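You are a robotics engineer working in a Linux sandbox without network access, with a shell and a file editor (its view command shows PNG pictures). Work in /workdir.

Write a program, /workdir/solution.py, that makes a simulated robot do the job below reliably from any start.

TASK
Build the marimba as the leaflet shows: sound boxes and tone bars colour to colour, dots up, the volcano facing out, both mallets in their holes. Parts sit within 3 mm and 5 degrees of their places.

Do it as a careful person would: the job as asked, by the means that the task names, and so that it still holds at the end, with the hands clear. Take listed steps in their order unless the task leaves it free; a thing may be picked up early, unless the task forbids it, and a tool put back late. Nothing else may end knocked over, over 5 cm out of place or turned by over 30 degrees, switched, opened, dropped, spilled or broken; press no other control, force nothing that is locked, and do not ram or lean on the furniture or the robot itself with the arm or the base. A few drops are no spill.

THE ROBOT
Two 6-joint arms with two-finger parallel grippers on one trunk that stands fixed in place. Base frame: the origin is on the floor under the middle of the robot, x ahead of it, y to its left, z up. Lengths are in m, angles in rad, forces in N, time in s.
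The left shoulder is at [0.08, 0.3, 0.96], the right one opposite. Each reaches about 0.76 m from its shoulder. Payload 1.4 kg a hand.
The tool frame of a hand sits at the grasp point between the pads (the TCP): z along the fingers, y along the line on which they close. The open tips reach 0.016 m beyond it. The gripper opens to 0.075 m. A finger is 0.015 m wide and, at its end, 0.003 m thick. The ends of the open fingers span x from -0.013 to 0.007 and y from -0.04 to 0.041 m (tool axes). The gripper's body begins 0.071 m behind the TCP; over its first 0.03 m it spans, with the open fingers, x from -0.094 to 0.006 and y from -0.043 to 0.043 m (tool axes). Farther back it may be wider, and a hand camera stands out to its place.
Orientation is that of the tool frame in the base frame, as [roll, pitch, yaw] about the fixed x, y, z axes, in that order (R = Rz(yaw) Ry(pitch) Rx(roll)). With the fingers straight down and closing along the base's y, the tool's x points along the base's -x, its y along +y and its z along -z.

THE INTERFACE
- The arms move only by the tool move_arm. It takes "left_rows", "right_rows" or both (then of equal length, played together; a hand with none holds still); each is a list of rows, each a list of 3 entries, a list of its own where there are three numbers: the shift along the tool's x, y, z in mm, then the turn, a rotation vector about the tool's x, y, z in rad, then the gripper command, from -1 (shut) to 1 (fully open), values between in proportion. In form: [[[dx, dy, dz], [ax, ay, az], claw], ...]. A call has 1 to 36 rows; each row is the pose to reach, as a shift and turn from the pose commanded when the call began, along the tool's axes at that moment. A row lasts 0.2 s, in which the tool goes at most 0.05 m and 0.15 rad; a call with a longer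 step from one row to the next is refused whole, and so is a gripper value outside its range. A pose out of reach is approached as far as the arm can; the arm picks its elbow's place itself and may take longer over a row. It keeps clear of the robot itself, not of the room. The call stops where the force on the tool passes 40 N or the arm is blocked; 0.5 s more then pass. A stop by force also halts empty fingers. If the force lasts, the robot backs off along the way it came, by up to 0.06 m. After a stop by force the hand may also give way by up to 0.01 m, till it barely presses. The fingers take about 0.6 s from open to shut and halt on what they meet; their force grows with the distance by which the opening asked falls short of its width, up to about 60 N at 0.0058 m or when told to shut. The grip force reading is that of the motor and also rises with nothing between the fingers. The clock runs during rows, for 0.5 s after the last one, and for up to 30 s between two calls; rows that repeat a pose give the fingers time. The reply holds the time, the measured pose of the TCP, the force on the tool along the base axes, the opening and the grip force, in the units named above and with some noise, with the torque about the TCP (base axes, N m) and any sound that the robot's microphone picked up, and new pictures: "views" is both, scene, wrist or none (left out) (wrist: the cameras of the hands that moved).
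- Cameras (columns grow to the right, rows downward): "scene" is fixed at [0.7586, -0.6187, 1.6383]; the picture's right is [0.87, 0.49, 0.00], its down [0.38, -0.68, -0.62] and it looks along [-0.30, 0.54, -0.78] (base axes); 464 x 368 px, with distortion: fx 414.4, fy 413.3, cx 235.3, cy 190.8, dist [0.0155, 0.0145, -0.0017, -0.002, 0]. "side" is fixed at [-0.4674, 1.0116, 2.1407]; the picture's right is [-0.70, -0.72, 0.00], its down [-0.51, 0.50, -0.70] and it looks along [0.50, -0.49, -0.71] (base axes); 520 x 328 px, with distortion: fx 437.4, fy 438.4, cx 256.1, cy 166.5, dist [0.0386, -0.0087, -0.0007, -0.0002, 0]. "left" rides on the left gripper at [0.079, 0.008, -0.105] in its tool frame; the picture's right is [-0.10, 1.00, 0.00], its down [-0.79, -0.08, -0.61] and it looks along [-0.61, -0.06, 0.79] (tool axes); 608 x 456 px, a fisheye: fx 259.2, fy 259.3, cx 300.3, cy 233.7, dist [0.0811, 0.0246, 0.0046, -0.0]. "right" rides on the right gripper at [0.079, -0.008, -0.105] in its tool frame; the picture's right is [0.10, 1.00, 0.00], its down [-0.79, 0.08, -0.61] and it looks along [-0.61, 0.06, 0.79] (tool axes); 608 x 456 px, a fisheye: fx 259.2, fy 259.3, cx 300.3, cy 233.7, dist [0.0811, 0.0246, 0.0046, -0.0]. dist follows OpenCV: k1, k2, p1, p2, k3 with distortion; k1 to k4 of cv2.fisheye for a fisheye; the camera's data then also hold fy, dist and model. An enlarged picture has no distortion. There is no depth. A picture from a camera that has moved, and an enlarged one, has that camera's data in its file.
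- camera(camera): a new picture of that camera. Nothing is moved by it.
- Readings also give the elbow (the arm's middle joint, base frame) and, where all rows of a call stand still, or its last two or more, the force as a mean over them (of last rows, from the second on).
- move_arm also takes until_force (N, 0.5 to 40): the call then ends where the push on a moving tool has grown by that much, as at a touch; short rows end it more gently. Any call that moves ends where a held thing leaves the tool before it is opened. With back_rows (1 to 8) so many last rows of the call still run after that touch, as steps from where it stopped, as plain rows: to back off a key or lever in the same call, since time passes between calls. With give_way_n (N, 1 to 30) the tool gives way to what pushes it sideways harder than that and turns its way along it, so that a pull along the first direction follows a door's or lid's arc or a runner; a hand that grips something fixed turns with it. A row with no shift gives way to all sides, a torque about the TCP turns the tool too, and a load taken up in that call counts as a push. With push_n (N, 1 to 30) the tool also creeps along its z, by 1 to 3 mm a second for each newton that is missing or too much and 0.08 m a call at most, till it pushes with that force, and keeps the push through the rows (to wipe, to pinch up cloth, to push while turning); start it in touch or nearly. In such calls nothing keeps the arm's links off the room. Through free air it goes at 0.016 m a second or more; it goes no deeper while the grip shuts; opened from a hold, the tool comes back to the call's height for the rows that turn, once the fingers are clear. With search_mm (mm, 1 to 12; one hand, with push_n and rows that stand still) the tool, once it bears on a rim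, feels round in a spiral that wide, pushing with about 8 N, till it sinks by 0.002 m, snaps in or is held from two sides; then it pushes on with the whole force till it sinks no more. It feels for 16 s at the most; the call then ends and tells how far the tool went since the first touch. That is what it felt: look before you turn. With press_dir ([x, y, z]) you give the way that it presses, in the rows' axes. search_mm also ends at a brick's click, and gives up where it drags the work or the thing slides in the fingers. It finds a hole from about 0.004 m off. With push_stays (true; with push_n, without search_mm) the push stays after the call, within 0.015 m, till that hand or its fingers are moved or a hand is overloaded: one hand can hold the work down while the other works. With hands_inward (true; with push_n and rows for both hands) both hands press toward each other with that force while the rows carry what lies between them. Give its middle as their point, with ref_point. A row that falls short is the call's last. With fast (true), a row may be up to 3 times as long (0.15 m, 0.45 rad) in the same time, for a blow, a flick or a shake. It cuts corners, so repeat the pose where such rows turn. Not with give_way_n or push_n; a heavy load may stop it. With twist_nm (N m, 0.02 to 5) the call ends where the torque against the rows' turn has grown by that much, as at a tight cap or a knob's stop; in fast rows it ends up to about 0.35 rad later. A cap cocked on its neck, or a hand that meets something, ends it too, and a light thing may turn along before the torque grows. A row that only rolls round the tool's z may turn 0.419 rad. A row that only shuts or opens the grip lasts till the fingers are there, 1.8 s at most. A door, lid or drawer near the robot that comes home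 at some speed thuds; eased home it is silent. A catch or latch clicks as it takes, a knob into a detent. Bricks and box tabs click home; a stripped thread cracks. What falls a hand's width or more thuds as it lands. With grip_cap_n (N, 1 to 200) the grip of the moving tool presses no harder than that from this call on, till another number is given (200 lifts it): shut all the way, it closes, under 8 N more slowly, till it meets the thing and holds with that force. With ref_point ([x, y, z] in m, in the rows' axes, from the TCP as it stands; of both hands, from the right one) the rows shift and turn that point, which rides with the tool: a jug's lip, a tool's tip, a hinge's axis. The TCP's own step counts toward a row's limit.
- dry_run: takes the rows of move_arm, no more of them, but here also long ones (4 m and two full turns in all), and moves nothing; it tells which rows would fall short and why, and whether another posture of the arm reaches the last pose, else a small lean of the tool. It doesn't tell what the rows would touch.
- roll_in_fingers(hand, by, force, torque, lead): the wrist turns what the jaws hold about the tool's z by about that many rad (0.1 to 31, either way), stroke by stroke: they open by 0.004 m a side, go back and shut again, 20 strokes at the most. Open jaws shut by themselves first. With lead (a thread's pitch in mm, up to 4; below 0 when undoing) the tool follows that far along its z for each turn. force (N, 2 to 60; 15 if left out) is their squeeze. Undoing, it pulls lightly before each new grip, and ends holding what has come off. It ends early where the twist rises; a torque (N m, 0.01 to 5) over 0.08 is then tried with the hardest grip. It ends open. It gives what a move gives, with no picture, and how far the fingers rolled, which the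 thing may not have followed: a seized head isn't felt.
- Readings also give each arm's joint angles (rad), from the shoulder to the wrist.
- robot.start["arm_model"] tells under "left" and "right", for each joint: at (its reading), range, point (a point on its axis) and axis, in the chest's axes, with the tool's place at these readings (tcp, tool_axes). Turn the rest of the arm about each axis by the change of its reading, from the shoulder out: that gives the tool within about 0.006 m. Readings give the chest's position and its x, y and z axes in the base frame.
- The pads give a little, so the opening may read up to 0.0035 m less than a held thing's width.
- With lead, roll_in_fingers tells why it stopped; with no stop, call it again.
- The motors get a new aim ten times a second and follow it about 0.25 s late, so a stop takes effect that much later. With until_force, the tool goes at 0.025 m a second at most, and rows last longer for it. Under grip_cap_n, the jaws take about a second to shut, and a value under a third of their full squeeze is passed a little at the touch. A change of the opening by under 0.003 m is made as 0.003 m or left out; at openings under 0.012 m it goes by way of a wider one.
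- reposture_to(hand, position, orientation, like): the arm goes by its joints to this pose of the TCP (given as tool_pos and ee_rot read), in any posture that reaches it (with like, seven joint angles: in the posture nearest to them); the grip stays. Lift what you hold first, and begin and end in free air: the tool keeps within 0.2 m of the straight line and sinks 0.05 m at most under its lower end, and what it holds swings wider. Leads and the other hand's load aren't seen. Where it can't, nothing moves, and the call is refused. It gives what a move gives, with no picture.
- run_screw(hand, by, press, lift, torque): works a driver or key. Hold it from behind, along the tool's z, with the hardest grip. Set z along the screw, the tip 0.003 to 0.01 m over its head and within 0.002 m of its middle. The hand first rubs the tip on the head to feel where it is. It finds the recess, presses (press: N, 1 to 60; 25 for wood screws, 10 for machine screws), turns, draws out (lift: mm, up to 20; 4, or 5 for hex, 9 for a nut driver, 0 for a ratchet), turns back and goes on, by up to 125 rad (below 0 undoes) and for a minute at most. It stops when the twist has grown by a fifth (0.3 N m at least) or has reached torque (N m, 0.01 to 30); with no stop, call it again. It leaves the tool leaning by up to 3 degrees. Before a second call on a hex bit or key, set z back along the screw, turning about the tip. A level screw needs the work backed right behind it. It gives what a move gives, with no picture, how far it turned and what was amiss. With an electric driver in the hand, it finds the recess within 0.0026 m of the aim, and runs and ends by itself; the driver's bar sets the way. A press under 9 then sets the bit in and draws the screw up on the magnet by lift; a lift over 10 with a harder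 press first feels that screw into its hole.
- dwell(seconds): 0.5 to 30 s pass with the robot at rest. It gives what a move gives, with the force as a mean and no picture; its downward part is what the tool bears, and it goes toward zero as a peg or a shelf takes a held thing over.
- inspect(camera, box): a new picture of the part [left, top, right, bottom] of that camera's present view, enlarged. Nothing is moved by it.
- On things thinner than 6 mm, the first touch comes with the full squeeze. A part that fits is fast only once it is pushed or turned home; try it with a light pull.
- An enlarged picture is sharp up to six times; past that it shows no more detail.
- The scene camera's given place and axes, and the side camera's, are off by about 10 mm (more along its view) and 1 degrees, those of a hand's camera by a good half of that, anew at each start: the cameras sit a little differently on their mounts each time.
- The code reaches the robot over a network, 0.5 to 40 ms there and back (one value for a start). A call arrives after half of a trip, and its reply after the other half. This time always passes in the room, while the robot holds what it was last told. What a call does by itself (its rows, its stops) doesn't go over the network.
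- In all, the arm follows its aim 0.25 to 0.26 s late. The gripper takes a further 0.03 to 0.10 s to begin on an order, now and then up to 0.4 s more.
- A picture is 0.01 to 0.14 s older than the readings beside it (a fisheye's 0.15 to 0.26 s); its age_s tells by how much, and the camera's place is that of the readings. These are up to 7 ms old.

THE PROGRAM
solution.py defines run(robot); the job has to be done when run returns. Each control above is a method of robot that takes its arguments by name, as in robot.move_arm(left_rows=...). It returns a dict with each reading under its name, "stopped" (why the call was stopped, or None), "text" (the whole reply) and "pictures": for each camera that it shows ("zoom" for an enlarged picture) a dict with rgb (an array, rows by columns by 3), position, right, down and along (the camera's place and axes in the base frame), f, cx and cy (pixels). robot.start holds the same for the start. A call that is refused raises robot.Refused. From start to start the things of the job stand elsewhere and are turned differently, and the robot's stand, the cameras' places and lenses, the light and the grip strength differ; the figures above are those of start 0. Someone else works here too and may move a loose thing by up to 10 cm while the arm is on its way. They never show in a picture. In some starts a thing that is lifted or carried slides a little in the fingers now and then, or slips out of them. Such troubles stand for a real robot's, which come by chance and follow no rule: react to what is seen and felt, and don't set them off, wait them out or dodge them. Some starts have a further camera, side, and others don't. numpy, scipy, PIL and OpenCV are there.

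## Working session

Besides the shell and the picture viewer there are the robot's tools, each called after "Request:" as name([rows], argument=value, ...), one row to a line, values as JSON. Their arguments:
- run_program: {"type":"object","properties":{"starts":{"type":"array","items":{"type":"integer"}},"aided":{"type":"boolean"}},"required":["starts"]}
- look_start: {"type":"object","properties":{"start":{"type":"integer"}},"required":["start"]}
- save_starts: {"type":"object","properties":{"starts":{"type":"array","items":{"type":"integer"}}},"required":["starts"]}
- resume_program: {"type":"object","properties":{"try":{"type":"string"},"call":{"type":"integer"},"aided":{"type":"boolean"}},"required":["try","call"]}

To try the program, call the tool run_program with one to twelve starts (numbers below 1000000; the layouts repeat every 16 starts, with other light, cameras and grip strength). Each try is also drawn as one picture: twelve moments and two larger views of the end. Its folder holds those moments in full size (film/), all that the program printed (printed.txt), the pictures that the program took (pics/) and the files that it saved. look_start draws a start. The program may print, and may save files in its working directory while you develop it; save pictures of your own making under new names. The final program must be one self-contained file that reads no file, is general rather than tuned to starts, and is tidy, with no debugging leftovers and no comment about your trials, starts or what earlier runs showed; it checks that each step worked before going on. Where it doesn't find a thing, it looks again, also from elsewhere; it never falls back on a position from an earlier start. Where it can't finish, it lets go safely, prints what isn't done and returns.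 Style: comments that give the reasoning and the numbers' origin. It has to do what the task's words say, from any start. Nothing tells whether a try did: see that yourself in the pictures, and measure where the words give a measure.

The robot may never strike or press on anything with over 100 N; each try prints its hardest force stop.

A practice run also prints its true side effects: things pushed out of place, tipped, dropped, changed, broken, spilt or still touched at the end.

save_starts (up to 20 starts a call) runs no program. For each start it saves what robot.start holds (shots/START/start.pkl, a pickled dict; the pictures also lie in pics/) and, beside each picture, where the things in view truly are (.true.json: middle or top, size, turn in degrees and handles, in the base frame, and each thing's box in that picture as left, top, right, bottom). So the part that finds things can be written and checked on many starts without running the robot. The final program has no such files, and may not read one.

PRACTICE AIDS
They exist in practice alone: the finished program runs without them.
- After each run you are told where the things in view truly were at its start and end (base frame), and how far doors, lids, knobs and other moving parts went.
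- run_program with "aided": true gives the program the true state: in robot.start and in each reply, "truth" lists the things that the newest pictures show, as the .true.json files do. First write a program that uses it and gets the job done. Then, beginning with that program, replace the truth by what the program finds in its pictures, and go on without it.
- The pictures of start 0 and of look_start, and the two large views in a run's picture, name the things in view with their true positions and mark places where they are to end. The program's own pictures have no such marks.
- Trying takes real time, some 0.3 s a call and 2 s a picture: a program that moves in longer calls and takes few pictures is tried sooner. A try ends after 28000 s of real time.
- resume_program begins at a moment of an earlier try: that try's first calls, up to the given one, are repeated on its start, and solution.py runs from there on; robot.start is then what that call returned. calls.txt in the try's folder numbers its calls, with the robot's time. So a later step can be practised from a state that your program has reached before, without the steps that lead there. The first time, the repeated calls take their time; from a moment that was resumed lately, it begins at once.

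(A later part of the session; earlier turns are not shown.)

View /workdir/v/s.png

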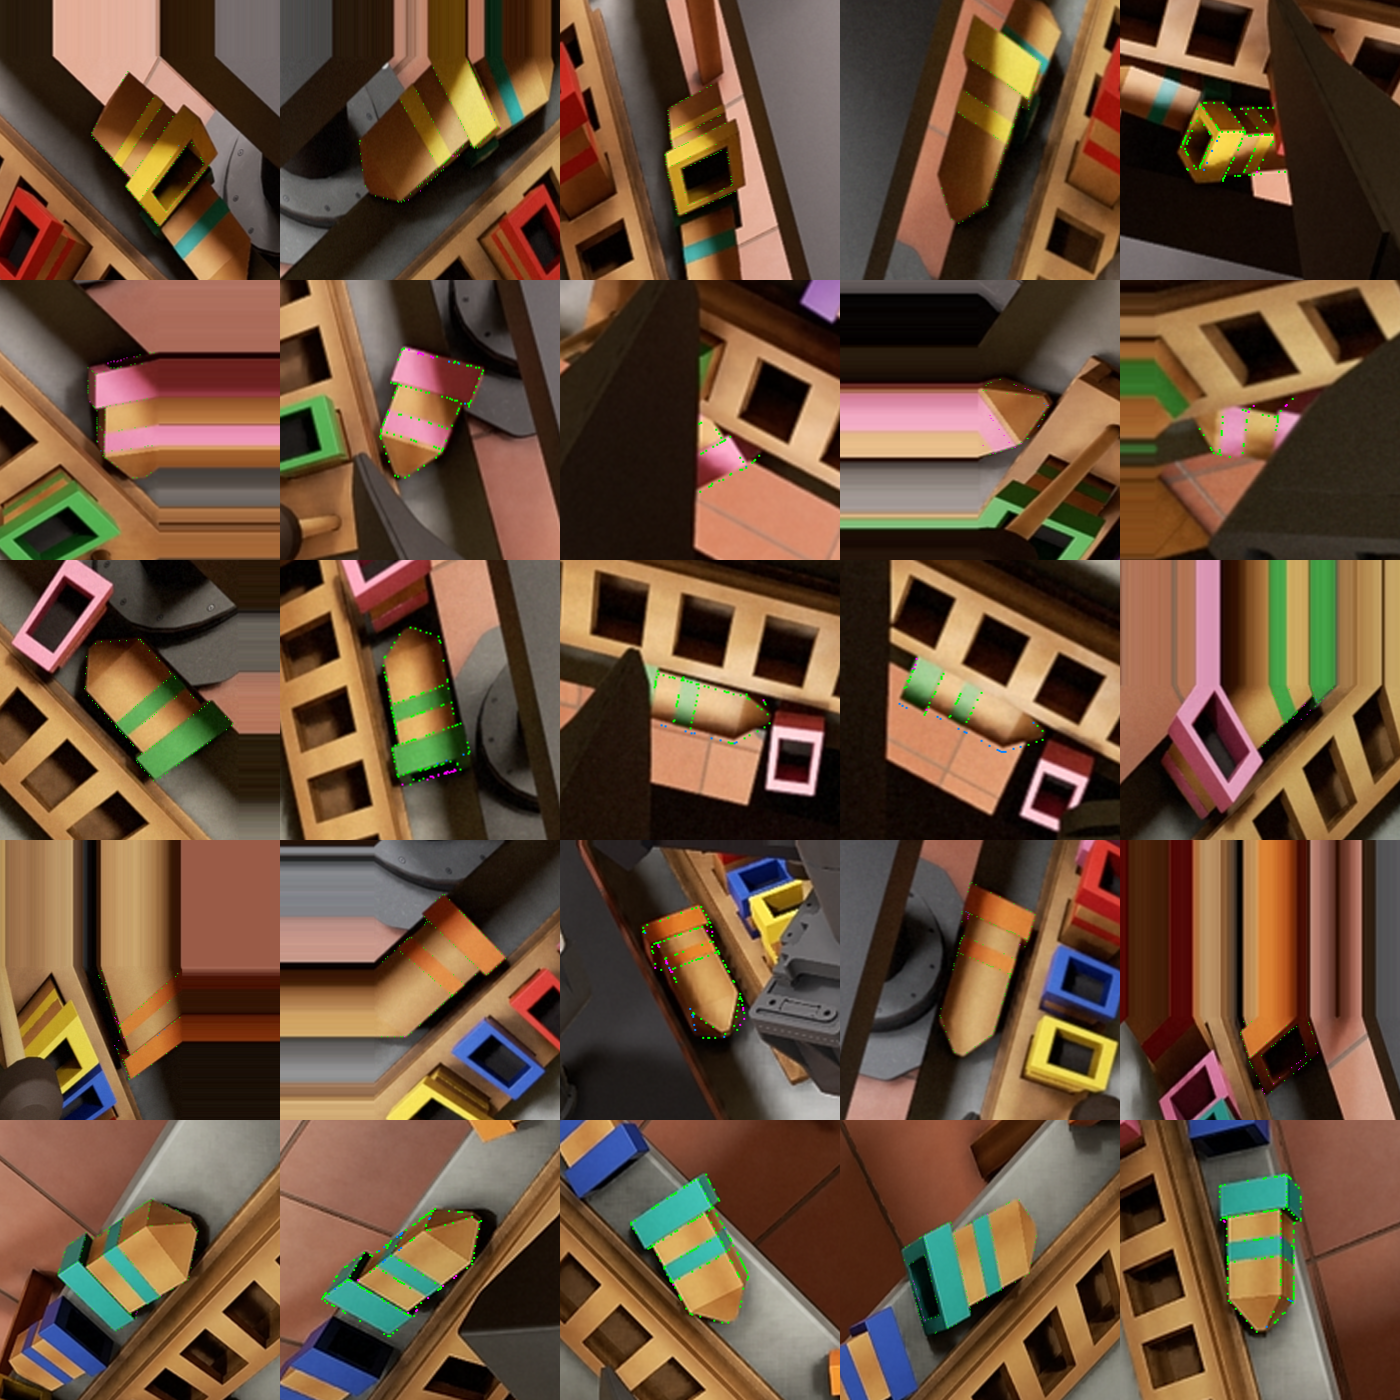

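```bash
cd /workdir; ls; wc -l src/*
```

```text
data
dev
pics
runs
shots
solution.py
src
src_ctx5
src_ctx6
start0
v
   113 src/a_geom.py
   205 src/b_shape.py
   148 src/c_models.py
   306 src/d_fit.py
   318 src/e_arm.py
   180 src/f_find.py
   514 src/g_world.py
   317 src/h_plan.py
   257 src/i_hands.py
   213 src/j_nudge.py
   218 src/k_task.py
  2789 total
```

```bash
cd /workdir; cat src/a_geom.py src/b_shape.py src/c_models.py
```

```text
import collections
import functools
import itertools

import cv2
import numpy as np
from scipy.ndimage import gaussian_filter
from scipy.sparse.csgraph import dijkstra
from scipy.spatial import ConvexHull
from scipy.spatial.transform import Rotation

# ======================================================================================
# Rigid motions
# ======================================================================================

MM = 1e-3
DEG = np.pi / 180
UP = np.array([0.0, 0.0, 1.0])


def turn_about(axis, angle):
    """Rotation matrices about the x, y or z axis (0, 1, 2); angle may be an array."""
    angle = np.asarray(angle, float)
    R = np.zeros(angle.shape + (3, 3))
    i, j = (axis + 1) % 3, (axis + 2) % 3
    R[..., axis, axis] = 1
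    R[..., i, i] = R[..., j, j] = np.cos(angle)
    R[..., j, i] = np.sin(angle)
    R[..., i, j] = -np.sin(angle)
    return R


def rx(angle):
    return turn_about(0, angle)


def ry(angle):
    return turn_about(1, angle)


def rz(angle):
    return turn_about(2, angle)


def pose(R=np.eye(3), p=(0, 0, 0)):
    """4 x 4 poses from rotations and positions; either may be a stack."""
    R, p = np.asarray(R, float), np.asarray(p, float)
    T = np.zeros(np.broadcast_shapes(R.shape[:-2], p.shape[:-1]) + (4, 4))
    T[..., :3, :3], T[..., :3, 3], T[..., 3, 3] = R, p, 1
    return T


def shift(p):
    return pose(p=p)


HALF_TURN = pose(rz(np.pi))


def inv(T):
    Rt = np.swapaxes(T[..., :3, :3], -1, -2)
    return pose(Rt, -(Rt @ T[..., :3, 3:])[..., 0])


def carry(T, points):
    """Points (n, 3) of a body, seen from where the body has the pose or poses T."""
    return np.asarray(points) @ np.swapaxes(T[..., :3, :3], -1, -2) + T[..., None, :3, 3]


def spot(T, point):
    return T[..., :3, :3] @ np.asarray(point, float) + T[..., :3, 3]


def rexp(v):
    return Rotation.from_rotvec(v).as_matrix()


def rlog(R):
    return Rotation.from_matrix(R).as_rotvec()


def norm(v):
    return np.linalg.norm(v, axis=-1)


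def unit(v):
    v = np.asarray(v, float)
    return v / np.maximum(norm(v), 1e-12)[..., None]


def gap(A, B):
    """Distance and angle between two poses."""
    return norm(A[:3, 3] - B[:3, 3]), norm(rlog(A[:3, :3].T @ B[:3, :3]))


def blend(A, B, shares):
    """Poses on the straight way from A to B."""
    shares = np.asarray(shares, float)[..., None]
    turn = rlog(A[:3, :3].T @ B[:3, :3])
    return pose(A[:3, :3] @ rexp(shares * turn), A[:3, 3] + shares * (B[:3, 3] - A[:3, 3]))


def heading(T):
    return np.arctan2(T[1, 0], T[0, 0])


def grid(*axes):
    return np.array(list(itertools.product(*axes)), float)


def leading(flags):
    """How many of the flags are true before the first false one."""
    return int(np.argmin(np.append(flags, False)))
# ======================================================================================
# Shapes: unions of convex pieces, which can be hit by rays and whose edges can be sought
# ======================================================================================

# What a surface is made of, with its red, green and blue in the light that makes the table mid grey,
# before the camera rounds off the highlights. Measured in pictures of the kit.
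PAINTS = {
    "red": (245, 50, 41), "orange": (307, 144, 55), "yellow": (289, 244, 74), "green": (74, 182, 83),
    "teal": (56, 190, 195), "blue": (59, 91, 216), "purple": (124, 66, 188), "pink": (311, 145, 212),
    "wood": (178, 120, 68), "dark": (57, 35, 25), "felt": (49, 43, 37), "brass": (130, 75, 22),
    "bar": (134, 59, 39), "hole": (24, 9, 7), "cream": (239, 208, 141), "stick": (211, 160, 96),
    "head": (65, 49, 39), "robot": (58, 54, 52), "table": (150, 150, 148), "paper": (273, 273, 290),
    "pine": (29, 64, 32), "maroon": (110, 20, 14), "unknown": (150, 130, 110),
}
PAINT = {name: k for k, name in enumerate(PAINTS)}
COLOURS = list(PAINTS)[:8]
EDGE_STEP = 1.5 * MM


def cuboid(xs, ys, zs):
    return grid(xs, ys, zs)


def frustum(*levels):
    """Rectangles (half x, half y, z) round the z axis."""
    return np.vstack([grid((-x, x), (-y, y), (z,)) for x, y, z in levels])


def lathe(x, y, levels, sides=12):
    """Circles (radius, z) round an upright axis, as polygons of the same mean radius."""
    a = (np.arange(sides) + 0.5) * 2 * np.pi / sides
    grow = 2 / (1 + np.cos(np.pi / sides))
    return np.vstack([np.c_[x + r * grow * np.cos(a), y + r * grow * np.sin(a), np.full(sides, z)]
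                      for r, z in levels])


def rod(start, end, radius, sides=10):
    along = unit(np.subtract(end, start))
    across = unit(np.cross(along, np.eye(3)[np.abs(along).argmin()]))
    levels = [(radius, 0), (radius, norm(np.subtract(end, start)))]
    return lathe(0, 0, levels, sides) @ [across, np.cross(along, across), along] + start


class Shape:
    """pieces: (corners in mm, paint[, "round" or "mute"]). Of a round piece only the outline
    and the sharp rims show as edges; a mute piece hides things but its edges aren't sought.
    blocks: the coarser six-sided solids that moves keep clear of; the pieces if left out."""

    def __init__(self, pieces, blocks=None):
        self.corners = [np.asarray(piece[0], float) * MM for piece in pieces]
        self.paints = np.array([PAINT[piece[1]] for piece in pieces])
        planes = [self.faces(corners) for corners in self.corners]
        most = max(map(len, planes))
        padded = np.array([np.vstack([p, np.tile(p[0], (most - len(p), 1))]) for p in planes], np.float32)
        self.normals, self.offsets = padded[..., :3].copy(), padded[..., 3].copy()
        self.centres = np.array([(c.min(0) + c.max(0)) / 2 for c in self.corners], np.float32)
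        self.radii = np.array([norm(c - m).max() for c, m in zip(self.corners, self.centres)], np.float32)
        everything = np.vstack(self.corners)
        self.low, self.high = everything.min(0), everything.max(0)
        self.middle, self.radius = (self.low + self.high) / 2, norm(self.high - self.low) / 2
        self.hull = everything[ConvexHull(everything).vertices]
        self.sample_edges(planes, [piece[2] if len(piece) > 2 else "" for piece in pieces])
        self.sample_skin()
        self.blocks = np.array([c for c in self.corners if len(c) == 8]) if blocks is None else np.array(blocks) * MM
        # The outward normals of the long sides that the shape can lie on: those that its middle is over.
        around = self.faces(self.blocks.reshape(-1, 3))
        heights = -around[:, :3] @ self.middle - around[:, 3]
        below = self.middle + heights[:, None] * around[:, :3]
        self.sides = around[((below @ around[:, :3].T + around[:, 3]).max(1) < 1e-6) & (heights < 0.03), :3]

    @staticmethod
    def faces(corners):
        found = []
        for plane in ConvexHull(corners).equations:
            if not any(np.abs(plane - other).max() < 1e-5 for other in found):
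                found.append(plane)
        return np.array(found)

    def sample_edges(self, planes, styles):
        rows = []
        for k, (corners, faces, style) in enumerate(zip(self.corners, planes, styles)):
            if style == "mute":
                continue
            on = np.abs(corners @ faces[:, :3].T + faces[:, 3]) < 1e-6
            for i, j in zip(*np.nonzero(np.triu(on.astype(int) @ on.T >= 2, 1))):
                first, second = faces[on[i] & on[j], :3][:2]
                length = norm(corners[j] - corners[i])
                count = int(round(length / EDGE_STEP + 0.1))
                soft = style == "round" and first @ second > 0.68
                for share in (np.arange(count) + 0.5) / max(count, 1):
                    rows.append([*(corners[i] + share * (corners[j] - corners[i])),
                                 *(corners[j] - corners[i]) / length, *first, *second, soft, k, i, j, share])
        rows = np.array(rows).reshape(-1, 17)
        outside = rows[:, :3] + 0.2 * MM * unit(rows[:, 6:9] + rows[:, 9:12])
        rows = rows[self.depth_inside(outside) < 0]
        # In random order, so that any leading share of the samples is spread over all the edges.
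        rows = rows[np.random.default_rng(0).permutation(len(rows))]
        self.edge_points, self.edge_ways = rows[:, :3], rows[:, 3:6]
        self.edge_faces, self.edge_soft = rows[:, 6:12].reshape(-1, 2, 3), rows[:, 12] > 0
        self.edge_source = rows[:, 13:]

    def sample_skin(self, count=4000):
        """Points spread evenly over the outside, in random order, with their normals and paints."""
        hulls = [ConvexHull(corners) for corners in self.corners]
        triangles = np.vstack([hull.points[hull.simplices] for hull in hulls])
        normals = np.vstack([hull.equations[:, :3] for hull in hulls])
        paints = np.repeat(self.paints, [len(hull.simplices) for hull in hulls])
        areas = norm(np.cross(triangles[:, 1] - triangles[:, 0], triangles[:, 2] - triangles[:, 0])) / 2
        rng = np.random.default_rng(0)
        chosen = rng.choice(len(areas), count, p=areas / areas.sum())
        points = np.einsum("nk,nkc->nc", rng.dirichlet([1, 1, 1], count), triangles[chosen])
        bare = self.depth_inside(points + 0.03 * MM * normals[chosen]) < 0
        self.skin, self.skin_normals, self.skin_paints = points[bare], normals[chosen[bare]], paints[chosen[bare]]
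        self.area = areas.sum() * bare.mean()

    def depth_inside(self, points):
        """How deep each point lies in the shape; below zero outside."""
        return np.max([-(points @ n.T + d).max(1) for n, d in zip(self.normals, self.offsets)], 0)

    def cast(self, origin, rays):
        """For the unit rays that hit: their index, the distance, the piece and the face's normal."""
        origin, rays = origin.astype(np.float32), rays.astype(np.float32)
        towards = self.centres - origin
        along = rays @ towards.T
        ray, piece = np.nonzero((along ** 2 > (towards ** 2).sum(1) - self.radii ** 2) & (along > -self.radii))
        slope = np.einsum("pkc,pc->pk", self.normals[piece], rays[ray])
        slope[np.abs(slope) < 1e-9] = 1e-9
        reach = -(self.normals @ origin + self.offsets)[piece] / slope
        entries = np.where(slope < 0, reach, -np.inf)
        face, entry = entries.argmax(1), entries.max(1)
        hits = np.nonzero((entry < np.where(slope > 0, reach, np.inf).min(1)) & (entry > 0))[0]
        hits = hits[np.argsort(entry[hits])]
        hits = hits[np.unique(ray[hits], return_index=True)[1]]
        return ray[hits], entry[hits], piece[hits], self.normals[piece[hits], face[hits]]


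class Thing:
    """A shape at a pose in the base frame, which is good to about `doubt`."""

    def __init__(self, name, shape, T):
        self.name, self.shape, self.T, self.doubt = name, shape, T, 2 * MM

    def away_from(self, T):
        """How far the point of it that is farthest off lies from where it would be at the pose T."""
        return norm(carry(self.T, self.shape.hull) - carry(T, self.shape.hull)).max(-1)

    @property
    def centre(self):
        return spot(self.T, self.shape.middle)


def trace(origin, rays, things):
    """What each ray meets first: distance, index of the thing (-1: none), paint, normal."""
    depth, owner = np.full(len(rays), 9.0), np.full(len(rays), -1)
    paint, normal = np.full(len(rays), PAINT["unknown"]), np.tile(UP, (len(rays), 1))
    for k, thing in enumerate(things):
        towards, R = thing.centre - origin, thing.T[:3, :3]
        along = rays @ towards
        near = np.nonzero((along ** 2 > towards @ towards - thing.shape.radius ** 2)
                          & (along > -thing.shape.radius))[0]
        if len(near):
            ray, distance, piece, face = thing.shape.cast((origin - thing.T[:3, 3]) @ R, rays[near] @ R)
            first = distance < depth[near[ray]]
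            ray = near[ray[first]]
            depth[ray], owner[ray] = distance[first], k
            paint[ray], normal[ray] = thing.shape.paints[piece[first]], face[first] @ R.T
    return depth, owner, paint, normal


def block_axes(corners):
    """The six face normals and the three edge directions of blocks (n, 8, 3)."""
    c = corners.reshape(-1, 2, 2, 2, 3)
    faces = np.stack([c[:, 0], c[:, 1], c[:, :, 0], c[:, :, 1], c[:, :, :, 0], c[:, :, :, 1]], 1)
    normals = np.cross(faces[:, :, 1, 1] - faces[:, :, 0, 0], faces[:, :, 1, 0] - faces[:, :, 0, 1])
    return unit(normals), unit((faces[:, 1::2] - faces[:, ::2]).sum((2, 3)))


def clearance(moving, fixed, enough, pads=0.0):
    """For each of several placings (p, n, 8, 3) of some blocks, their least distance from the fixed
    blocks (m, 8, 3), or (p, m, 8, 3) if those differ too, less each moving block's pad. It is the
    widest gap along any separating axis: below zero in an overlap, and never more than `enough`."""
    moving, fixed = np.asarray(moving, np.float32), np.asarray(fixed, np.float32)
    pads, least = np.broadcast_to(pads, moving.shape[1]), np.full(len(moving), float(enough))
    low, high = moving.min(2) - (pads + enough)[:, None], moving.max(2) + (pads + enough)[:, None]
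    if fixed.ndim == 3 and len(moving):
        fixed = fixed[((fixed.max(1) > low.min((0, 1))) & (fixed.min(1) < high.max((0, 1)))).all(1)]
    near, bottom, top = True, fixed.min(-2)[..., None, :, :], fixed.max(-2)[..., None, :, :]
    for axis in range(3):
        near = near & (low[..., axis, None] < top[..., axis]) & (high[..., axis, None] > bottom[..., axis])
    pairs = np.array(np.nonzero(near))
    for start in range(0, pairs.shape[1], 4000):
        placing, own, other = pairs[:, start:start + 4000]
        first, second = moving[placing, own], fixed[other] if fixed.ndim == 3 else fixed[placing, other]
        (normals_1, edges_1), (normals_2, edges_2) = block_axes(first), block_axes(second)
        crossed = unit(np.cross(edges_1[:, :, None], edges_2[:, None]).reshape(-1, 9, 3) + [0, 0, 1e-6])
        axes = np.swapaxes(np.concatenate([normals_1, normals_2, crossed], 1), 1, 2).astype(np.float32)
        first, second = first @ axes, second @ axes
        gaps = np.maximum(first.min(1) - second.max(1), second.min(1) - first.max(1)).max(1)
        np.minimum.at(least, placing, gaps - pads[own])
    return least


def blocks_at(blocks, T):
    """Blocks (n, 8, 3) of a body at one pose or several."""
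    return carry(T, blocks.reshape(-1, 3)).reshape(T.shape[:-2] + blocks.shape)
# ======================================================================================
# The kit, the furniture and the robot's own links, in mm, as measured in pictures of them
# ======================================================================================

TABLE_TOP = 0.74
DECK, RAIL, PIN_TOP, SILL = 117.0, 142.5, 161.0, 73.0
FINGER_TIP, MALLET_FOOT = 12.0, 29.0


def slot_x(k):
    """Where note k (0: red) sits along the frame: red at the tall wall, pink at the mallets' block."""
    return (k - 3.5) * 46


def bar_length(k):
    return 190 - 9 * k


def box_length(k):
    return 120 - 7 * k


def rail_y(x):
    """The rails run under the bars' nodes, which lie 0.224 of a bar's length from its ends."""
    return 0.276 * bar_length(x / 46 + 3.5)


def slotted(ends, middles, half_x, half_y, zs):
    """The webs of a plate between a row of slots."""
    xs = [ends[0]] + [x + side * half_x for x in middles for side in (-1, 1)] + [ends[1]]
    return [(cuboid(span, (-half_y, half_y), zs), "wood") for span in zip(xs[::2], xs[1::2])]


def disc(x, y, z, radius, paint):
    return lathe(x, y, [(radius, z), (radius, z + 0.1)], 14), paint, "round"


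def frame_shape():
    """x runs from the tall wall to the block; the panel's guides are on the -y side."""
    wall, deck_z = cuboid((-219, -201), (-84.5, 84.5), (0, RAIL)), (DECK - 9.5, DECK)
    pieces = [(wall, "dark"), (cuboid((-92, 92), (-89.4, -70), (SILL - 7, SILL)), "dark")]
    pieces += [(cuboid((200, 241.5), (-70, 70), zs), "dark") for zs in ((83, DECK), (0, 27.5))]
    pieces += slotted((-201, 200), slot_x(np.arange(8)), 14.7, 18.7, deck_z)
    blocks = [wall, pieces[1][0], cuboid((200, 241.5), (-70, 70), (0, DECK)), cuboid((-201, 200), (-70, 70), deck_z)]
    for s in (-1, 1):
        rail = np.array([(x, s * rail_y(x) + dy, z) for x in (-201, 200) for dy in (-5.3, 5.3) for z in (DECK, RAIL)])
        felt = np.c_[rail[:, :2], np.tile([RAIL, RAIL + 0.05], 4)]
        stretcher = cuboid((-201, 200), (s * 50, s * 66), (8, 24))
        pieces += [(rail, "wood"), (felt, "felt"), (stretcher, "dark"), disc(222, s * 32, DECK, 4.8, "hole"),
                   (cuboid((-201, 200), (s * 18.7, s * 70), deck_z), "wood"),
                   (cuboid((200, 241.5), (s * 52, s * 70), (27.5, 83)), "dark"),
                   (cuboid((s * 81.7, s * 92), (-89.4, -70), (SILL, DECK)), "dark")]
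        pieces += [(cuboid((s * 68.3, s * 81.7), ys, (SILL, DECK)), "dark") for ys in ((-89.4, -86), (-76.6, -70))]
        blocks += [rail, stretcher, cuboid((s * 68, s * 92), (-89.4, -70), (SILL, DECK))]
        for x in slot_x(np.arange(8)):
            y = s * rail_y(x)
            pieces.append((lathe(x, y, [(2.3, RAIL), (2.3, PIN_TOP - 4), (1.2, PIN_TOP - 0.5)], 8), "brass", "round"))
            blocks.append(cuboid((x - 2.5, x + 2.5), (y - 2.5, y + 2.5), (RAIL, PIN_TOP)))
    return Shape(pieces, blocks)


def rack_shape():
    pieces = [(cuboid((-240, 240), (-36, 36), (0, 6)), "wood")]
    pieces += slotted((-240, 240), (np.arange(8) - 3.5) * 50, 15.8, 19.9, (39, 49))
    for s in (-1, 1):
        pieces += [(cuboid((-240, 240), (s * 19.9, s * 30), (6, 49)), "wood"), disc(s * 222, 0, 49, 4.9, "hole")]
    return Shape(pieces, [pieces[0][0], cuboid((-240, 240), (-30, 30), (0, 49))])


def bar_shape(k):
    """The origin is in the middle, the dot on the +z side."""
    half = bar_length(k) / 2
    holes = [disc(0, s * rail_y(slot_x(k)), z, 3.5, "hole") for s in (-1, 1) for z in (6, -6.1)]
    return Shape([(cuboid((-15, 15), (-half, half), (-6, 6)), "bar"), disc(0, 0, 6, 10.7, COLOURS[k])] + holes)


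def box_shape(k):
    """The origin is in the middle, the collar and the mouth at the +z end."""
    top, colour = box_length(k) / 2, COLOURS[k]
    collar = frustum((15, 23, top - 20), (15, 23, top))
    body = frustum((2.3, 3.3, -top), (14, 18.4, 20 - top), (14, 18.4, top - 20))
    band, mouth = frustum((14.1, 18.5, top - 48), (14.1, 18.5, top - 36)), frustum((10.6, 14.8, top), (10.6, 14.8, top + 0.1))
    return Shape([(collar, colour), (body, "wood"), (band, colour), (mouth, "hole")], [collar, body[4:], body[:8]])


def panel_pieces(middle=0):
    """The picture is on the -y side; middle is the height of the panel's middle."""
    def painted(outline, paint, style=""):
        return [(x, y, z + middle) for x, z in outline for y in (-4.1, -4)], paint, style

    return [(cuboid((-80, 80), (-4, 4), (middle - 31, middle + 31)), "cream"),
            painted(grid((-78, 78), (-24, -14.5)), "maroon"),
            painted([(-46.5, -11.5), (-12, 20.5), (-2.5, 20.5), (31.5, -11.5)], "pine"),
            painted([(7.5, -11.5), (28.5, 8), (49.5, -11.5)], "pine"),
            painted(lathe(41, 17.5, [(6, 0)])[:, :2], "red", "round")]


def stand_pieces():
    return [(cuboid((-49.5, 49.5), ys, zs), "wood")
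            for ys, zs in (((-25, 25), (0, 6)), ((-17.3, -4.8), (6, 24.6)), ((4.8, 17.3), (6, 24.6)))]


def mallet_shape():
    """The origin is at the foot of the stick."""
    head = lathe(0, 0, [(8.5, 172), (12.8, 177), (12.8, 191), (7.5, 196)], 16)
    return Shape([(lathe(0, 0, [(3.9, 0), (3.9, 172)]), "stick", "round"), (head, "head", "round")],
                 [cuboid((-4, 4), (-4, 4), (0, 172)), cuboid((-12.5, 12.5), (-12.5, 12.5), (172, 196))])


def finger_shape(side):
    """Cross-sections (xs, ys, z) in the tool's frame with the jaws shut. What the hand's camera
    can't see of a finger, its broad root, is only in the blocks, and so is some reserve."""
    def wedges(sections):
        rings = [grid(xs, ys, (z,)) * [1, side, 1] for xs, ys, z in sections]
        return [np.vstack(pair) for pair in zip(rings, rings[1:])]

    seen = wedges([((-4.6, 6), (-0.5, 3), FINGER_TIP), ((-28.7, 6), (0.9, 6.9), -12), ((-62, 6), (3, 23), -51),
                   ((-62, 6), (3.7, 25), -64)])
    blocks = wedges([((-5, 6.5), (0, 3.2), FINGER_TIP + 0.5), ((-30, 6.5), (0, 7.2), -12), ((-50, 6.5), (1, 16), -33),
                     ((-97, 6.5), (2, 23), -48), ((-97, 6.5), (3, 27), -66)])
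    return Shape([(piece, "robot") for piece in seen], blocks)


def link_shape(*cuboids):
    return Shape([(cuboid(*spans), "robot", "mute") for spans in cuboids])


def seat(x, y, z):
    return shift(MM * np.array([x, y, z], float))


FRAME, RACK = frame_shape(), rack_shape()
BARS, BOXES = [bar_shape(k) for k in range(8)], [box_shape(k) for k in range(8)]
PANEL, MALLET = Shape(panel_pieces(), [panel_pieces()[0][0]]), mallet_shape()
STAND, STANDING_PANEL, IN_STAND = Shape(stand_pieces()), Shape(stand_pieces() + panel_pieces(41)), seat(0, 0, 41)
LEAFLET = Shape([([(x, y + dy, z) for x in (-210, 210) for y, z in ((0, 0), (149, 265)) for dy in (0, 2)], "paper")],
                [[(x, y, z) for x in (-210, 210) for z, ys in ((0, (-1, 180)), (265, (148, 180))) for y in ys]])
TABLE = Shape([(cuboid((0, 720), (-800, 800), (-30, 0)), "table", "mute")])
FINGERS = [finger_shape(side) for side in (-1, 1)]
# The hand is its plate, its round motor (two crossed blocks), the camera and the camera's stalk.
HAND = link_shape(((-94, 6), (-43, 43), (-87, -64)), ((-73, -15), (-18, 18), (-200, -87)),
                  ((-62, -26), (-29, 29), (-200, -87)), ((-85, -72), (-17, 17), (-109, -87)),
                  ((73, 101), (-22, 22), (-133, -103)), ((-15, 73), (-8, 8), (-124, -112)))
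WRIST = link_shape(((-30, 30), (-36, 36), (44, 104)), ((30, 100), (-28, 28), (-28, 28)), ((0, 70), (-32, 32), (20, 74)))
FOREARM_LINK = link_shape(((-34, 34), (-38, 38), (-34, 34)), ((-90, -30), (-28, 28), (0, 230)))
UPPER_LINK = link_shape(((-30, 30), (-36, 36), (125, 264)))
TRUNK = link_shape(((-81, 162), (-433, 433), (805, 858)), ((-80, -20), (-30, 30), (858, 1500)),
                   ((12, 123), (247, 353), (858, 995)), ((12, 123), (-353, -247), (858, 995)))
```

```bash
cd /workdir; cat src/d_fit.py
```

```text
# ======================================================================================
# Pictures, and fitting shapes to the edges in them
# ======================================================================================

# Shadows and gloss change lightness far more than hue, so lightness counts less in an edge.
LAB_WEIGHTS = np.array([0.6, 1.0, 1.0], np.float32)


def to_lab(rgb):
    return cv2.cvtColor(np.asarray(rgb, np.float32) / 255, cv2.COLOR_RGB2Lab) * LAB_WEIGHTS


def round_off(rgb):
    """How the cameras bend bright values toward white."""
    return rgb * 1.03 / (1 + (rgb / 255) ** 3.6) ** (1 / 3.6)


PAINT_LAB = to_lab(round_off(np.array([list(PAINTS.values())])))[0]


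def colour_codes(rgb):
    """A cell number for each colour: fine in hue and saturation, coarse in lightness."""
    red, green, blue = np.moveaxis(np.asarray(rgb, np.float32), -1, 0)
    total = red + green + blue + 30
    cells = [(red - green) / total * 56 + 24, (green - blue) / total * 56 + 30, np.log(total / 30) * 4.9]
    return np.ravel_multi_index([cell.astype(int) for cell in cells], CODE_CELLS, "clip").astype(np.uint16)


def colour_odds():
    """For each colour code and paint, the log of how much likelier the colour is on that paint than
    on any. Paints are tried under many lights: dim light is warm, having bounced off wood, and
    gloss adds white. A twentieth of all pixels are taken to show something else altogether."""
    rng, count = np.random.default_rng(0), 60000
    dimming = rng.normal(-0.05, 0.17, (count, 1)) + rng.exponential(0.45, (count, 1)) * (rng.random((count, 1)) < 0.64)
    warmth = np.maximum(dimming, 0) * rng.random((count, 1)) + rng.normal(0, 0.04, (count, 1))
    light = np.exp(-dimming - warmth * [-0.17, 0.19, 0.8] + rng.normal(0, 0.012, (count, 3)))
    gloss = rng.exponential(np.where(rng.random((count, 1)) < 0.34, 47, 5))
    vividness, noise = rng.normal(1, 0.055, (count, 1)), rng.normal(0, 1.2, (count, 3)) - rng.exponential(6, (count, 1))
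    shares = []
    for paint in PAINTS.values():
        rgb = round_off(np.hypot(paint * light, gloss * np.exp(-dimming / 2)))
        rgb = rgb * vividness + rgb.mean(1, keepdims=True) * (1 - vividness) + noise
        cells = np.bincount(colour_codes(np.maximum(rgb, 0)), minlength=np.prod(CODE_CELLS)).reshape(CODE_CELLS)
        shares.append(gaussian_filter(cells / count, 0.6).ravel())
    shares = np.transpose(shares)
    odds = np.log(0.95 * shares / (shares.mean(1, keepdims=True) + 2e-6) + 0.05)
    odds[:, PAINT["unknown"]] = 0.5
    return odds.astype(np.float32)


CODE_CELLS = (64, 56, 17)
ODDS = colour_odds()


class View:
    """An enlarged (so undistorted) picture with its camera's pose T: x right, y down, z along."""

    CELL = 4        # pixels to a cell of the chart

    def __init__(self, picture, camera="", postures=None, gains=(1, 1, 1)):
        self.raw, self.f, self.camera, self.postures = picture["rgb"], picture["f"], camera, postures
        self.centre = np.array([picture["cx"], picture["cy"]], float)
        self.size = np.array(self.raw.shape[1::-1])
        self.T, self.layers = camera_pose(picture), {}
        self.riders, self.others = [], []           # the robot's links: those that carry the camera, and the rest
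        self.balance(gains)

    def balance(self, gains):
        rgb = cv2.GaussianBlur(np.minimum(self.raw * np.float32(gains), 255), (0, 0), 0.7)
        self.lab, self.codes = to_lab(rgb), colour_codes(rgb)

    @property
    def eye(self):
        return self.T[:3, 3]

    def project(self, points):
        """Pixels and depths of points in the base frame."""
        local = (points - self.eye) @ self.T[:3, :3]
        return local[..., :2] / np.maximum(local[..., 2:], 1e-3) * self.f + self.centre, local[..., 2]

    def rays(self, pixels):
        flat = (pixels - self.centre) / self.f
        return unit(np.concatenate([flat, np.ones_like(flat[..., :1])], -1)) @ self.T[:3, :3].T

    def holds(self, pixels, border=3):
        return ((pixels > border) & (pixels < self.size - 1 - border)).all(-1)

    def slope(self, level):
        """Colour gradients of the picture at 1 / 2**level of its size."""
        small = self.lab
        for _ in range(level):
            small = cv2.pyrDown(small)
        return [cv2.Sobel(small, -1, dx, 1 - dx, scale=1 / 8) for dx in (1, 0)]

    def chart(self, scene):
        """The distance and the paint that a scene puts in each cell of the picture."""
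        columns, rows = (np.arange(0, side, self.CELL) + (self.CELL - 1) / 2 for side in self.size)
        depth, paint = np.full((len(rows), len(columns)), 9.0), np.full((len(rows), len(columns)), PAINT["unknown"])
        for thing in scene + self.riders + self.others:
            seen_as = inv(self.T) @ thing.T
            if thing not in self.layers or np.abs(self.layers[thing][0] - seen_as).max() > 0.002:
                outline, ahead = self.project(carry(thing.T, thing.shape.hull))
                low, high = (outline.min(0), outline.max(0)) if ahead.min() > 0.01 else ((0, 0), self.size * (ahead.max() > 0))
                window = tuple(slice(*np.searchsorted(axis, (low[k], high[k]))) for k, axis in ((1, rows), (0, columns)))
                pixels = np.stack(np.meshgrid(columns[window[1]], rows[window[0]]), -1)
                far, _, colour, _ = trace(self.eye, self.rays(pixels.reshape(-1, 2)), [thing])
                self.layers[thing] = seen_as, window, far.astype(np.float32), colour.astype(np.uint8)
            _, window, far, colour = self.layers[thing]
            nearer = far.reshape(depth[window].shape) < depth[window]
            depth[window][nearer], paint[window][nearer] = far[nearer.ravel()], colour[nearer.ravel()]
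        return depth, paint


def camera_pose(picture):
    axes = np.array([picture["right"], picture["down"], picture["along"]]).T
    return pose(rexp(rlog(axes)), picture["position"])


def lookup(image, pixels, smooth=True):
    """Values of an image at an array (n, m, 2) of pixels."""
    return cv2.remap(image, np.ascontiguousarray(pixels, np.float32), None,
                     cv2.INTER_LINEAR if smooth else cv2.INTER_NEAREST, borderMode=cv2.BORDER_REPLICATE)


class Edges:
    """The points on the edges of `sought` that a view should show, with the colour step
    expected across each. `scene` is everything that can hide them or lie behind them."""

    def __init__(self, view, sought, scene, spacing=4.0, most=900):
        self.view, scene = view, scene + view.riders + view.others
        found = [self.candidates(thing, scene.index(thing), spacing, most) for thing in sought]
        points, ways, owner, index = (np.concatenate(column) for column in zip(*found))
        pixels, depth = view.project(points)
        tangent = unit(view.project(points + 0.1 * MM * ways)[0] - pixels)
        across = tangent[:, ::-1] * [-1, 1]
        # A ray a little to each side tells whether the edge is in sight and what it divides.
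        sides = [trace(view.eye, view.rays(pixels + step * across), scene) for step in (-0.9, 0.9)]
        (d0, o0, p0, n0), (d1, o1, p1, n1) = sides
        distance = norm(points - view.eye)
        slack = 1 * MM + 5 * distance / view.f
        jump = np.abs(d0 - d1) > 2 * slack
        keep = ((np.abs(np.minimum(d0, d1) - distance) < slack) & ((o0 == owner) | (o1 == owner))
                & ((p0 != p1) | jump | ((n0 * n1).sum(1) < 0.8)))
        step = PAINT_LAB[p1] - PAINT_LAB[p0]
        plain = (norm(step) < 12) | (p0 == PAINT["unknown"]) | (p1 == PAINT["unknown"])
        self.points, self.pixels, self.across = points[keep], pixels[keep], across[keep]
        self.depth, self.owner, self.index = depth[keep], owner[keep], index[keep]
        self.step, self.plain = unit(step[keep]).astype(np.float32), plain[keep]
        self.scene = scene

    def candidates(self, thing, owner, spacing, most):
        shape, view = thing.shape, self.view
        sight = spot(inv(thing.T), view.eye) - shape.edge_points
        facing = np.einsum("nfc,nc->nf", shape.edge_faces, sight) > 0
        shown = np.where(shape.edge_soft, facing[:, 0] != facing[:, 1], facing.any(1))
        points = carry(thing.T, shape.edge_points)
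        pixels, depth = view.project(points)
        length = EDGE_STEP * view.f / np.maximum(depth, 0.01) * norm(np.cross(shape.edge_ways, unit(sight)))
        rank = np.arange(len(points)) / max(len(points), 1) * spacing / np.maximum(length, 1e-6)
        index = np.nonzero(shown & (rank < 1) & (depth > 0.03) & view.holds(pixels))[0]
        index = index[np.argsort(rank[index])[:most]]
        return points[index], shape.edge_ways[index] @ thing.T[:3, :3].T, np.full(len(index), owner), index

    def __len__(self):
        return len(self.points)

    def motion(self, freedoms):
        """Pixels moved by each point for a unit of each freedom: (n, 2, 6 * len(freedoms))."""
        view = self.view
        flat = (self.pixels - view.centre) / view.f
        axes = view.T[:3, :3].T
        pull = (axes[:2] - flat[:, :, None] * axes[2]) * (view.f / self.depth)[:, None, None]
        columns = []
        for freedom in freedoms:
            moves = np.array([thing in freedom.members for thing in self.scene], float)[self.owner]
            moves -= view in freedom.members
            twist = np.concatenate([pull, np.cross((self.points - freedom.centre)[:, None], pull)], 2)
            columns.append(moves[:, None, None] * twist @ freedom.basis)
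        return np.concatenate(columns, 2)

    def strength(self, slope, chosen=slice(None)):
        """The part of colour slopes (n, m, 3) across the edges that is of the expected kind."""
        size = np.sqrt(np.einsum("nmc,nmc->nm", slope, slope)) + 1e-3
        along = np.maximum(np.einsum("nmc,nc->nm", slope, self.step[chosen]), 0)
        return np.where(self.plain[chosen, None], 0.6 * size, along * along / size)

    def seek(self, reach):
        """The peaks of strength within `reach` pixels: offsets (n, m) and heights from 0 to 1."""
        steps = np.arange(-reach - 2, reach + 3.0)
        line = self.pixels[:, None] + steps[:, None] * self.across[:, None]
        beside = self.across[:, None, ::-1] * [-1.2, 1.2]
        colours = sum(lookup(self.view.lab, line + k * beside) for k in (-1, 0, 1)) / 3
        strength = self.strength((colours[:, 2:] - colours[:, :-2]) / 2)
        before, middle, after = strength[:, :-2], strength[:, 1:-1], strength[:, 2:]
        peak = (middle > before) & (middle >= after) & (middle > 0.8)
        offsets = steps[2:-2] + (before - after) / np.minimum(2 * (before + after - 2 * middle), -1e-6) * peak
        return offsets, peak * middle / (middle + 3)

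    def agreement(self):
        """For each point, from 0 to 1, how surely the picture has its edge just there."""
        if not len(self):
            return np.zeros(0)
        offsets, heights = self.seek(3)
        width = np.maximum(1.3, 0.6 * MM * self.view.f / self.depth)[:, None]
        return (np.minimum(2 * heights, 1) * np.exp(-0.5 * (offsets / width) ** 2)).max(1)


class Freedom:
    """Things and views that may move together, by about `shifts` and `turns` along the axes of `pivot`."""

    def __init__(self, members, pivot, shifts=0, turns=0):
        self.members = list(members) + [link for member in members for link in getattr(member, "riders", [])]
        self.centre, self.moved = pivot[:3, 3].copy(), np.zeros(6)
        self.basis = np.zeros((6, 6))
        self.basis[:3, :3], self.basis[3:, 3:] = pivot[:3, :3] * shifts, pivot[:3, :3] * turns

    def move(self, amount):
        twist = self.basis @ amount
        change = shift(self.centre + twist[:3]) @ pose(rexp(twist[3:])) @ shift(-self.centre)
        for member in self.members:
            member.T = change @ member.T
        self.centre, self.moved = self.centre + twist[:3], self.moved + amount


def apply_moves(freedoms, amounts):
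    for freedom, amount in zip(freedoms, amounts.reshape(-1, 6)):
        freedom.move(amount)


def fit_roughly(views, sought, scene, freedoms, tries=500, rounds=7):
    """Cross-entropy search through the freedoms' range, on ever finer copies of the pictures."""
    sets = []
    for view in views:
        edges = Edges(view, sought, scene, spacing=5, most=2400 // len(sought) + 100)
        chosen = np.lexsort((np.random.default_rng(0).random(len(edges)), edges.plain))[:max(400 // len(views), 150)]
        if len(chosen) > 5:
            sets.append((edges, chosen, edges.motion(freedoms)[chosen].astype(np.float32)))
    if not sets:
        return
    rng = np.random.default_rng(1)
    moved = np.concatenate([freedom.moved for freedom in freedoms])
    mean, spread = np.zeros(len(moved)), np.eye(len(moved)) * 1.3
    for _ in range(rounds):
        trials = mean + rng.standard_normal((tries, len(mean))) @ spread.T
        trials[0] = mean
        score, count, finest = 0, 0, True
        for edges, chosen, motion in sets:
            scatter = np.sqrt(((motion @ spread) ** 2).sum((1, 2)).mean())
            level = int(np.clip(np.log2(scatter / 2.5 + 1e-6), 0, 3))
            finest &= scatter < 2
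            pixels = edges.pixels[chosen, None] + np.swapaxes(motion @ trials.T.astype(np.float32), 1, 2)
            across = edges.across[chosen].astype(np.float32)
            slope = sum(lookup(image, pixels / 2 ** level, False) * across[:, k, None, None]
                        for k, image in enumerate(edges.view.slope(level)))
            strength = edges.strength(slope, chosen)
            score, count = score + (strength / (strength + 3)).sum(0), count + len(chosen)
        best = trials[np.argsort(0.002 * ((trials + moved) ** 2).sum(1) - score / count)[:tries // 12]]
        mean = best.mean(0)
        spread = np.linalg.cholesky(np.cov(best.T) + 0.15 * spread @ spread.T + 1e-9 * np.eye(len(mean)))
        if finest:
            break
    apply_moves(freedoms, mean)


def fit_finely(views, sought, scene, freedoms, reaches=(6, 3), most=700):
    """Robust least squares on the nearest fitting edges. Gives the covariance of the freedoms."""
    size = 6 * len(freedoms)
    information = np.eye(size)
    for reach in reaches:
        sets = [edges for edges in (Edges(view, sought, scene, most=most) for view in views) if len(edges)]
        if not sets:
            break
        slope = np.vstack([np.einsum("nc,nck->nk", e.across, e.motion(freedoms)) for e in sets])
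        offsets, heights = (np.vstack(column) for column in zip(*[e.seek(reach) for e in sets]))
        # Neighbouring points err alike, so each counts as a reading good to 2 px or 1 mm.
        trust = np.concatenate([np.where(e.plain, 0.6, 1) / (4 + (MM * e.view.f / e.depth) ** 2 / 2) for e in sets])
        moved, amounts = np.concatenate([freedom.moved for freedom in freedoms]), np.zeros(size)
        for width in np.geomspace(reach / 1.5, max(reach / 4, 0.9), 6):
            misses = offsets - (slope @ amounts)[:, None]
            weights = heights * np.exp(-0.5 * (misses / width) ** 2)
            pick = np.arange(len(misses)), weights.argmax(1)
            weighted = slope * (weights[pick] * trust)[:, None]
            information = weighted.T @ slope + np.eye(size)
            amounts = np.linalg.solve(information, weighted.T @ offsets[pick] - moved)
        apply_moves(freedoms, amounts)
    return np.linalg.inv(information)


def fit(views, sought, scene, freedoms):
    fit_roughly(views, sought, scene, freedoms)
    return fit_finely(views, sought, scene, freedoms)


def matches(views, things, scene):
    """For each thing, how well its clear edges agree with the pictures (0 to 1), and how many are in sight."""
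    sums = np.zeros((len(things), 2))
    for edges in (Edges(view, things, scene) for view in views):
        agreement = edges.agreement()
        for k, thing in enumerate(things):
            own = (edges.owner == edges.scene.index(thing)) & ~edges.plain
            sums[k] += agreement[own].sum(), own.sum()
    return [(total / (count + 3), count) for total, count in sums]


def match(views, thing, scene):
    return matches(views, [thing], scene)[0]
```

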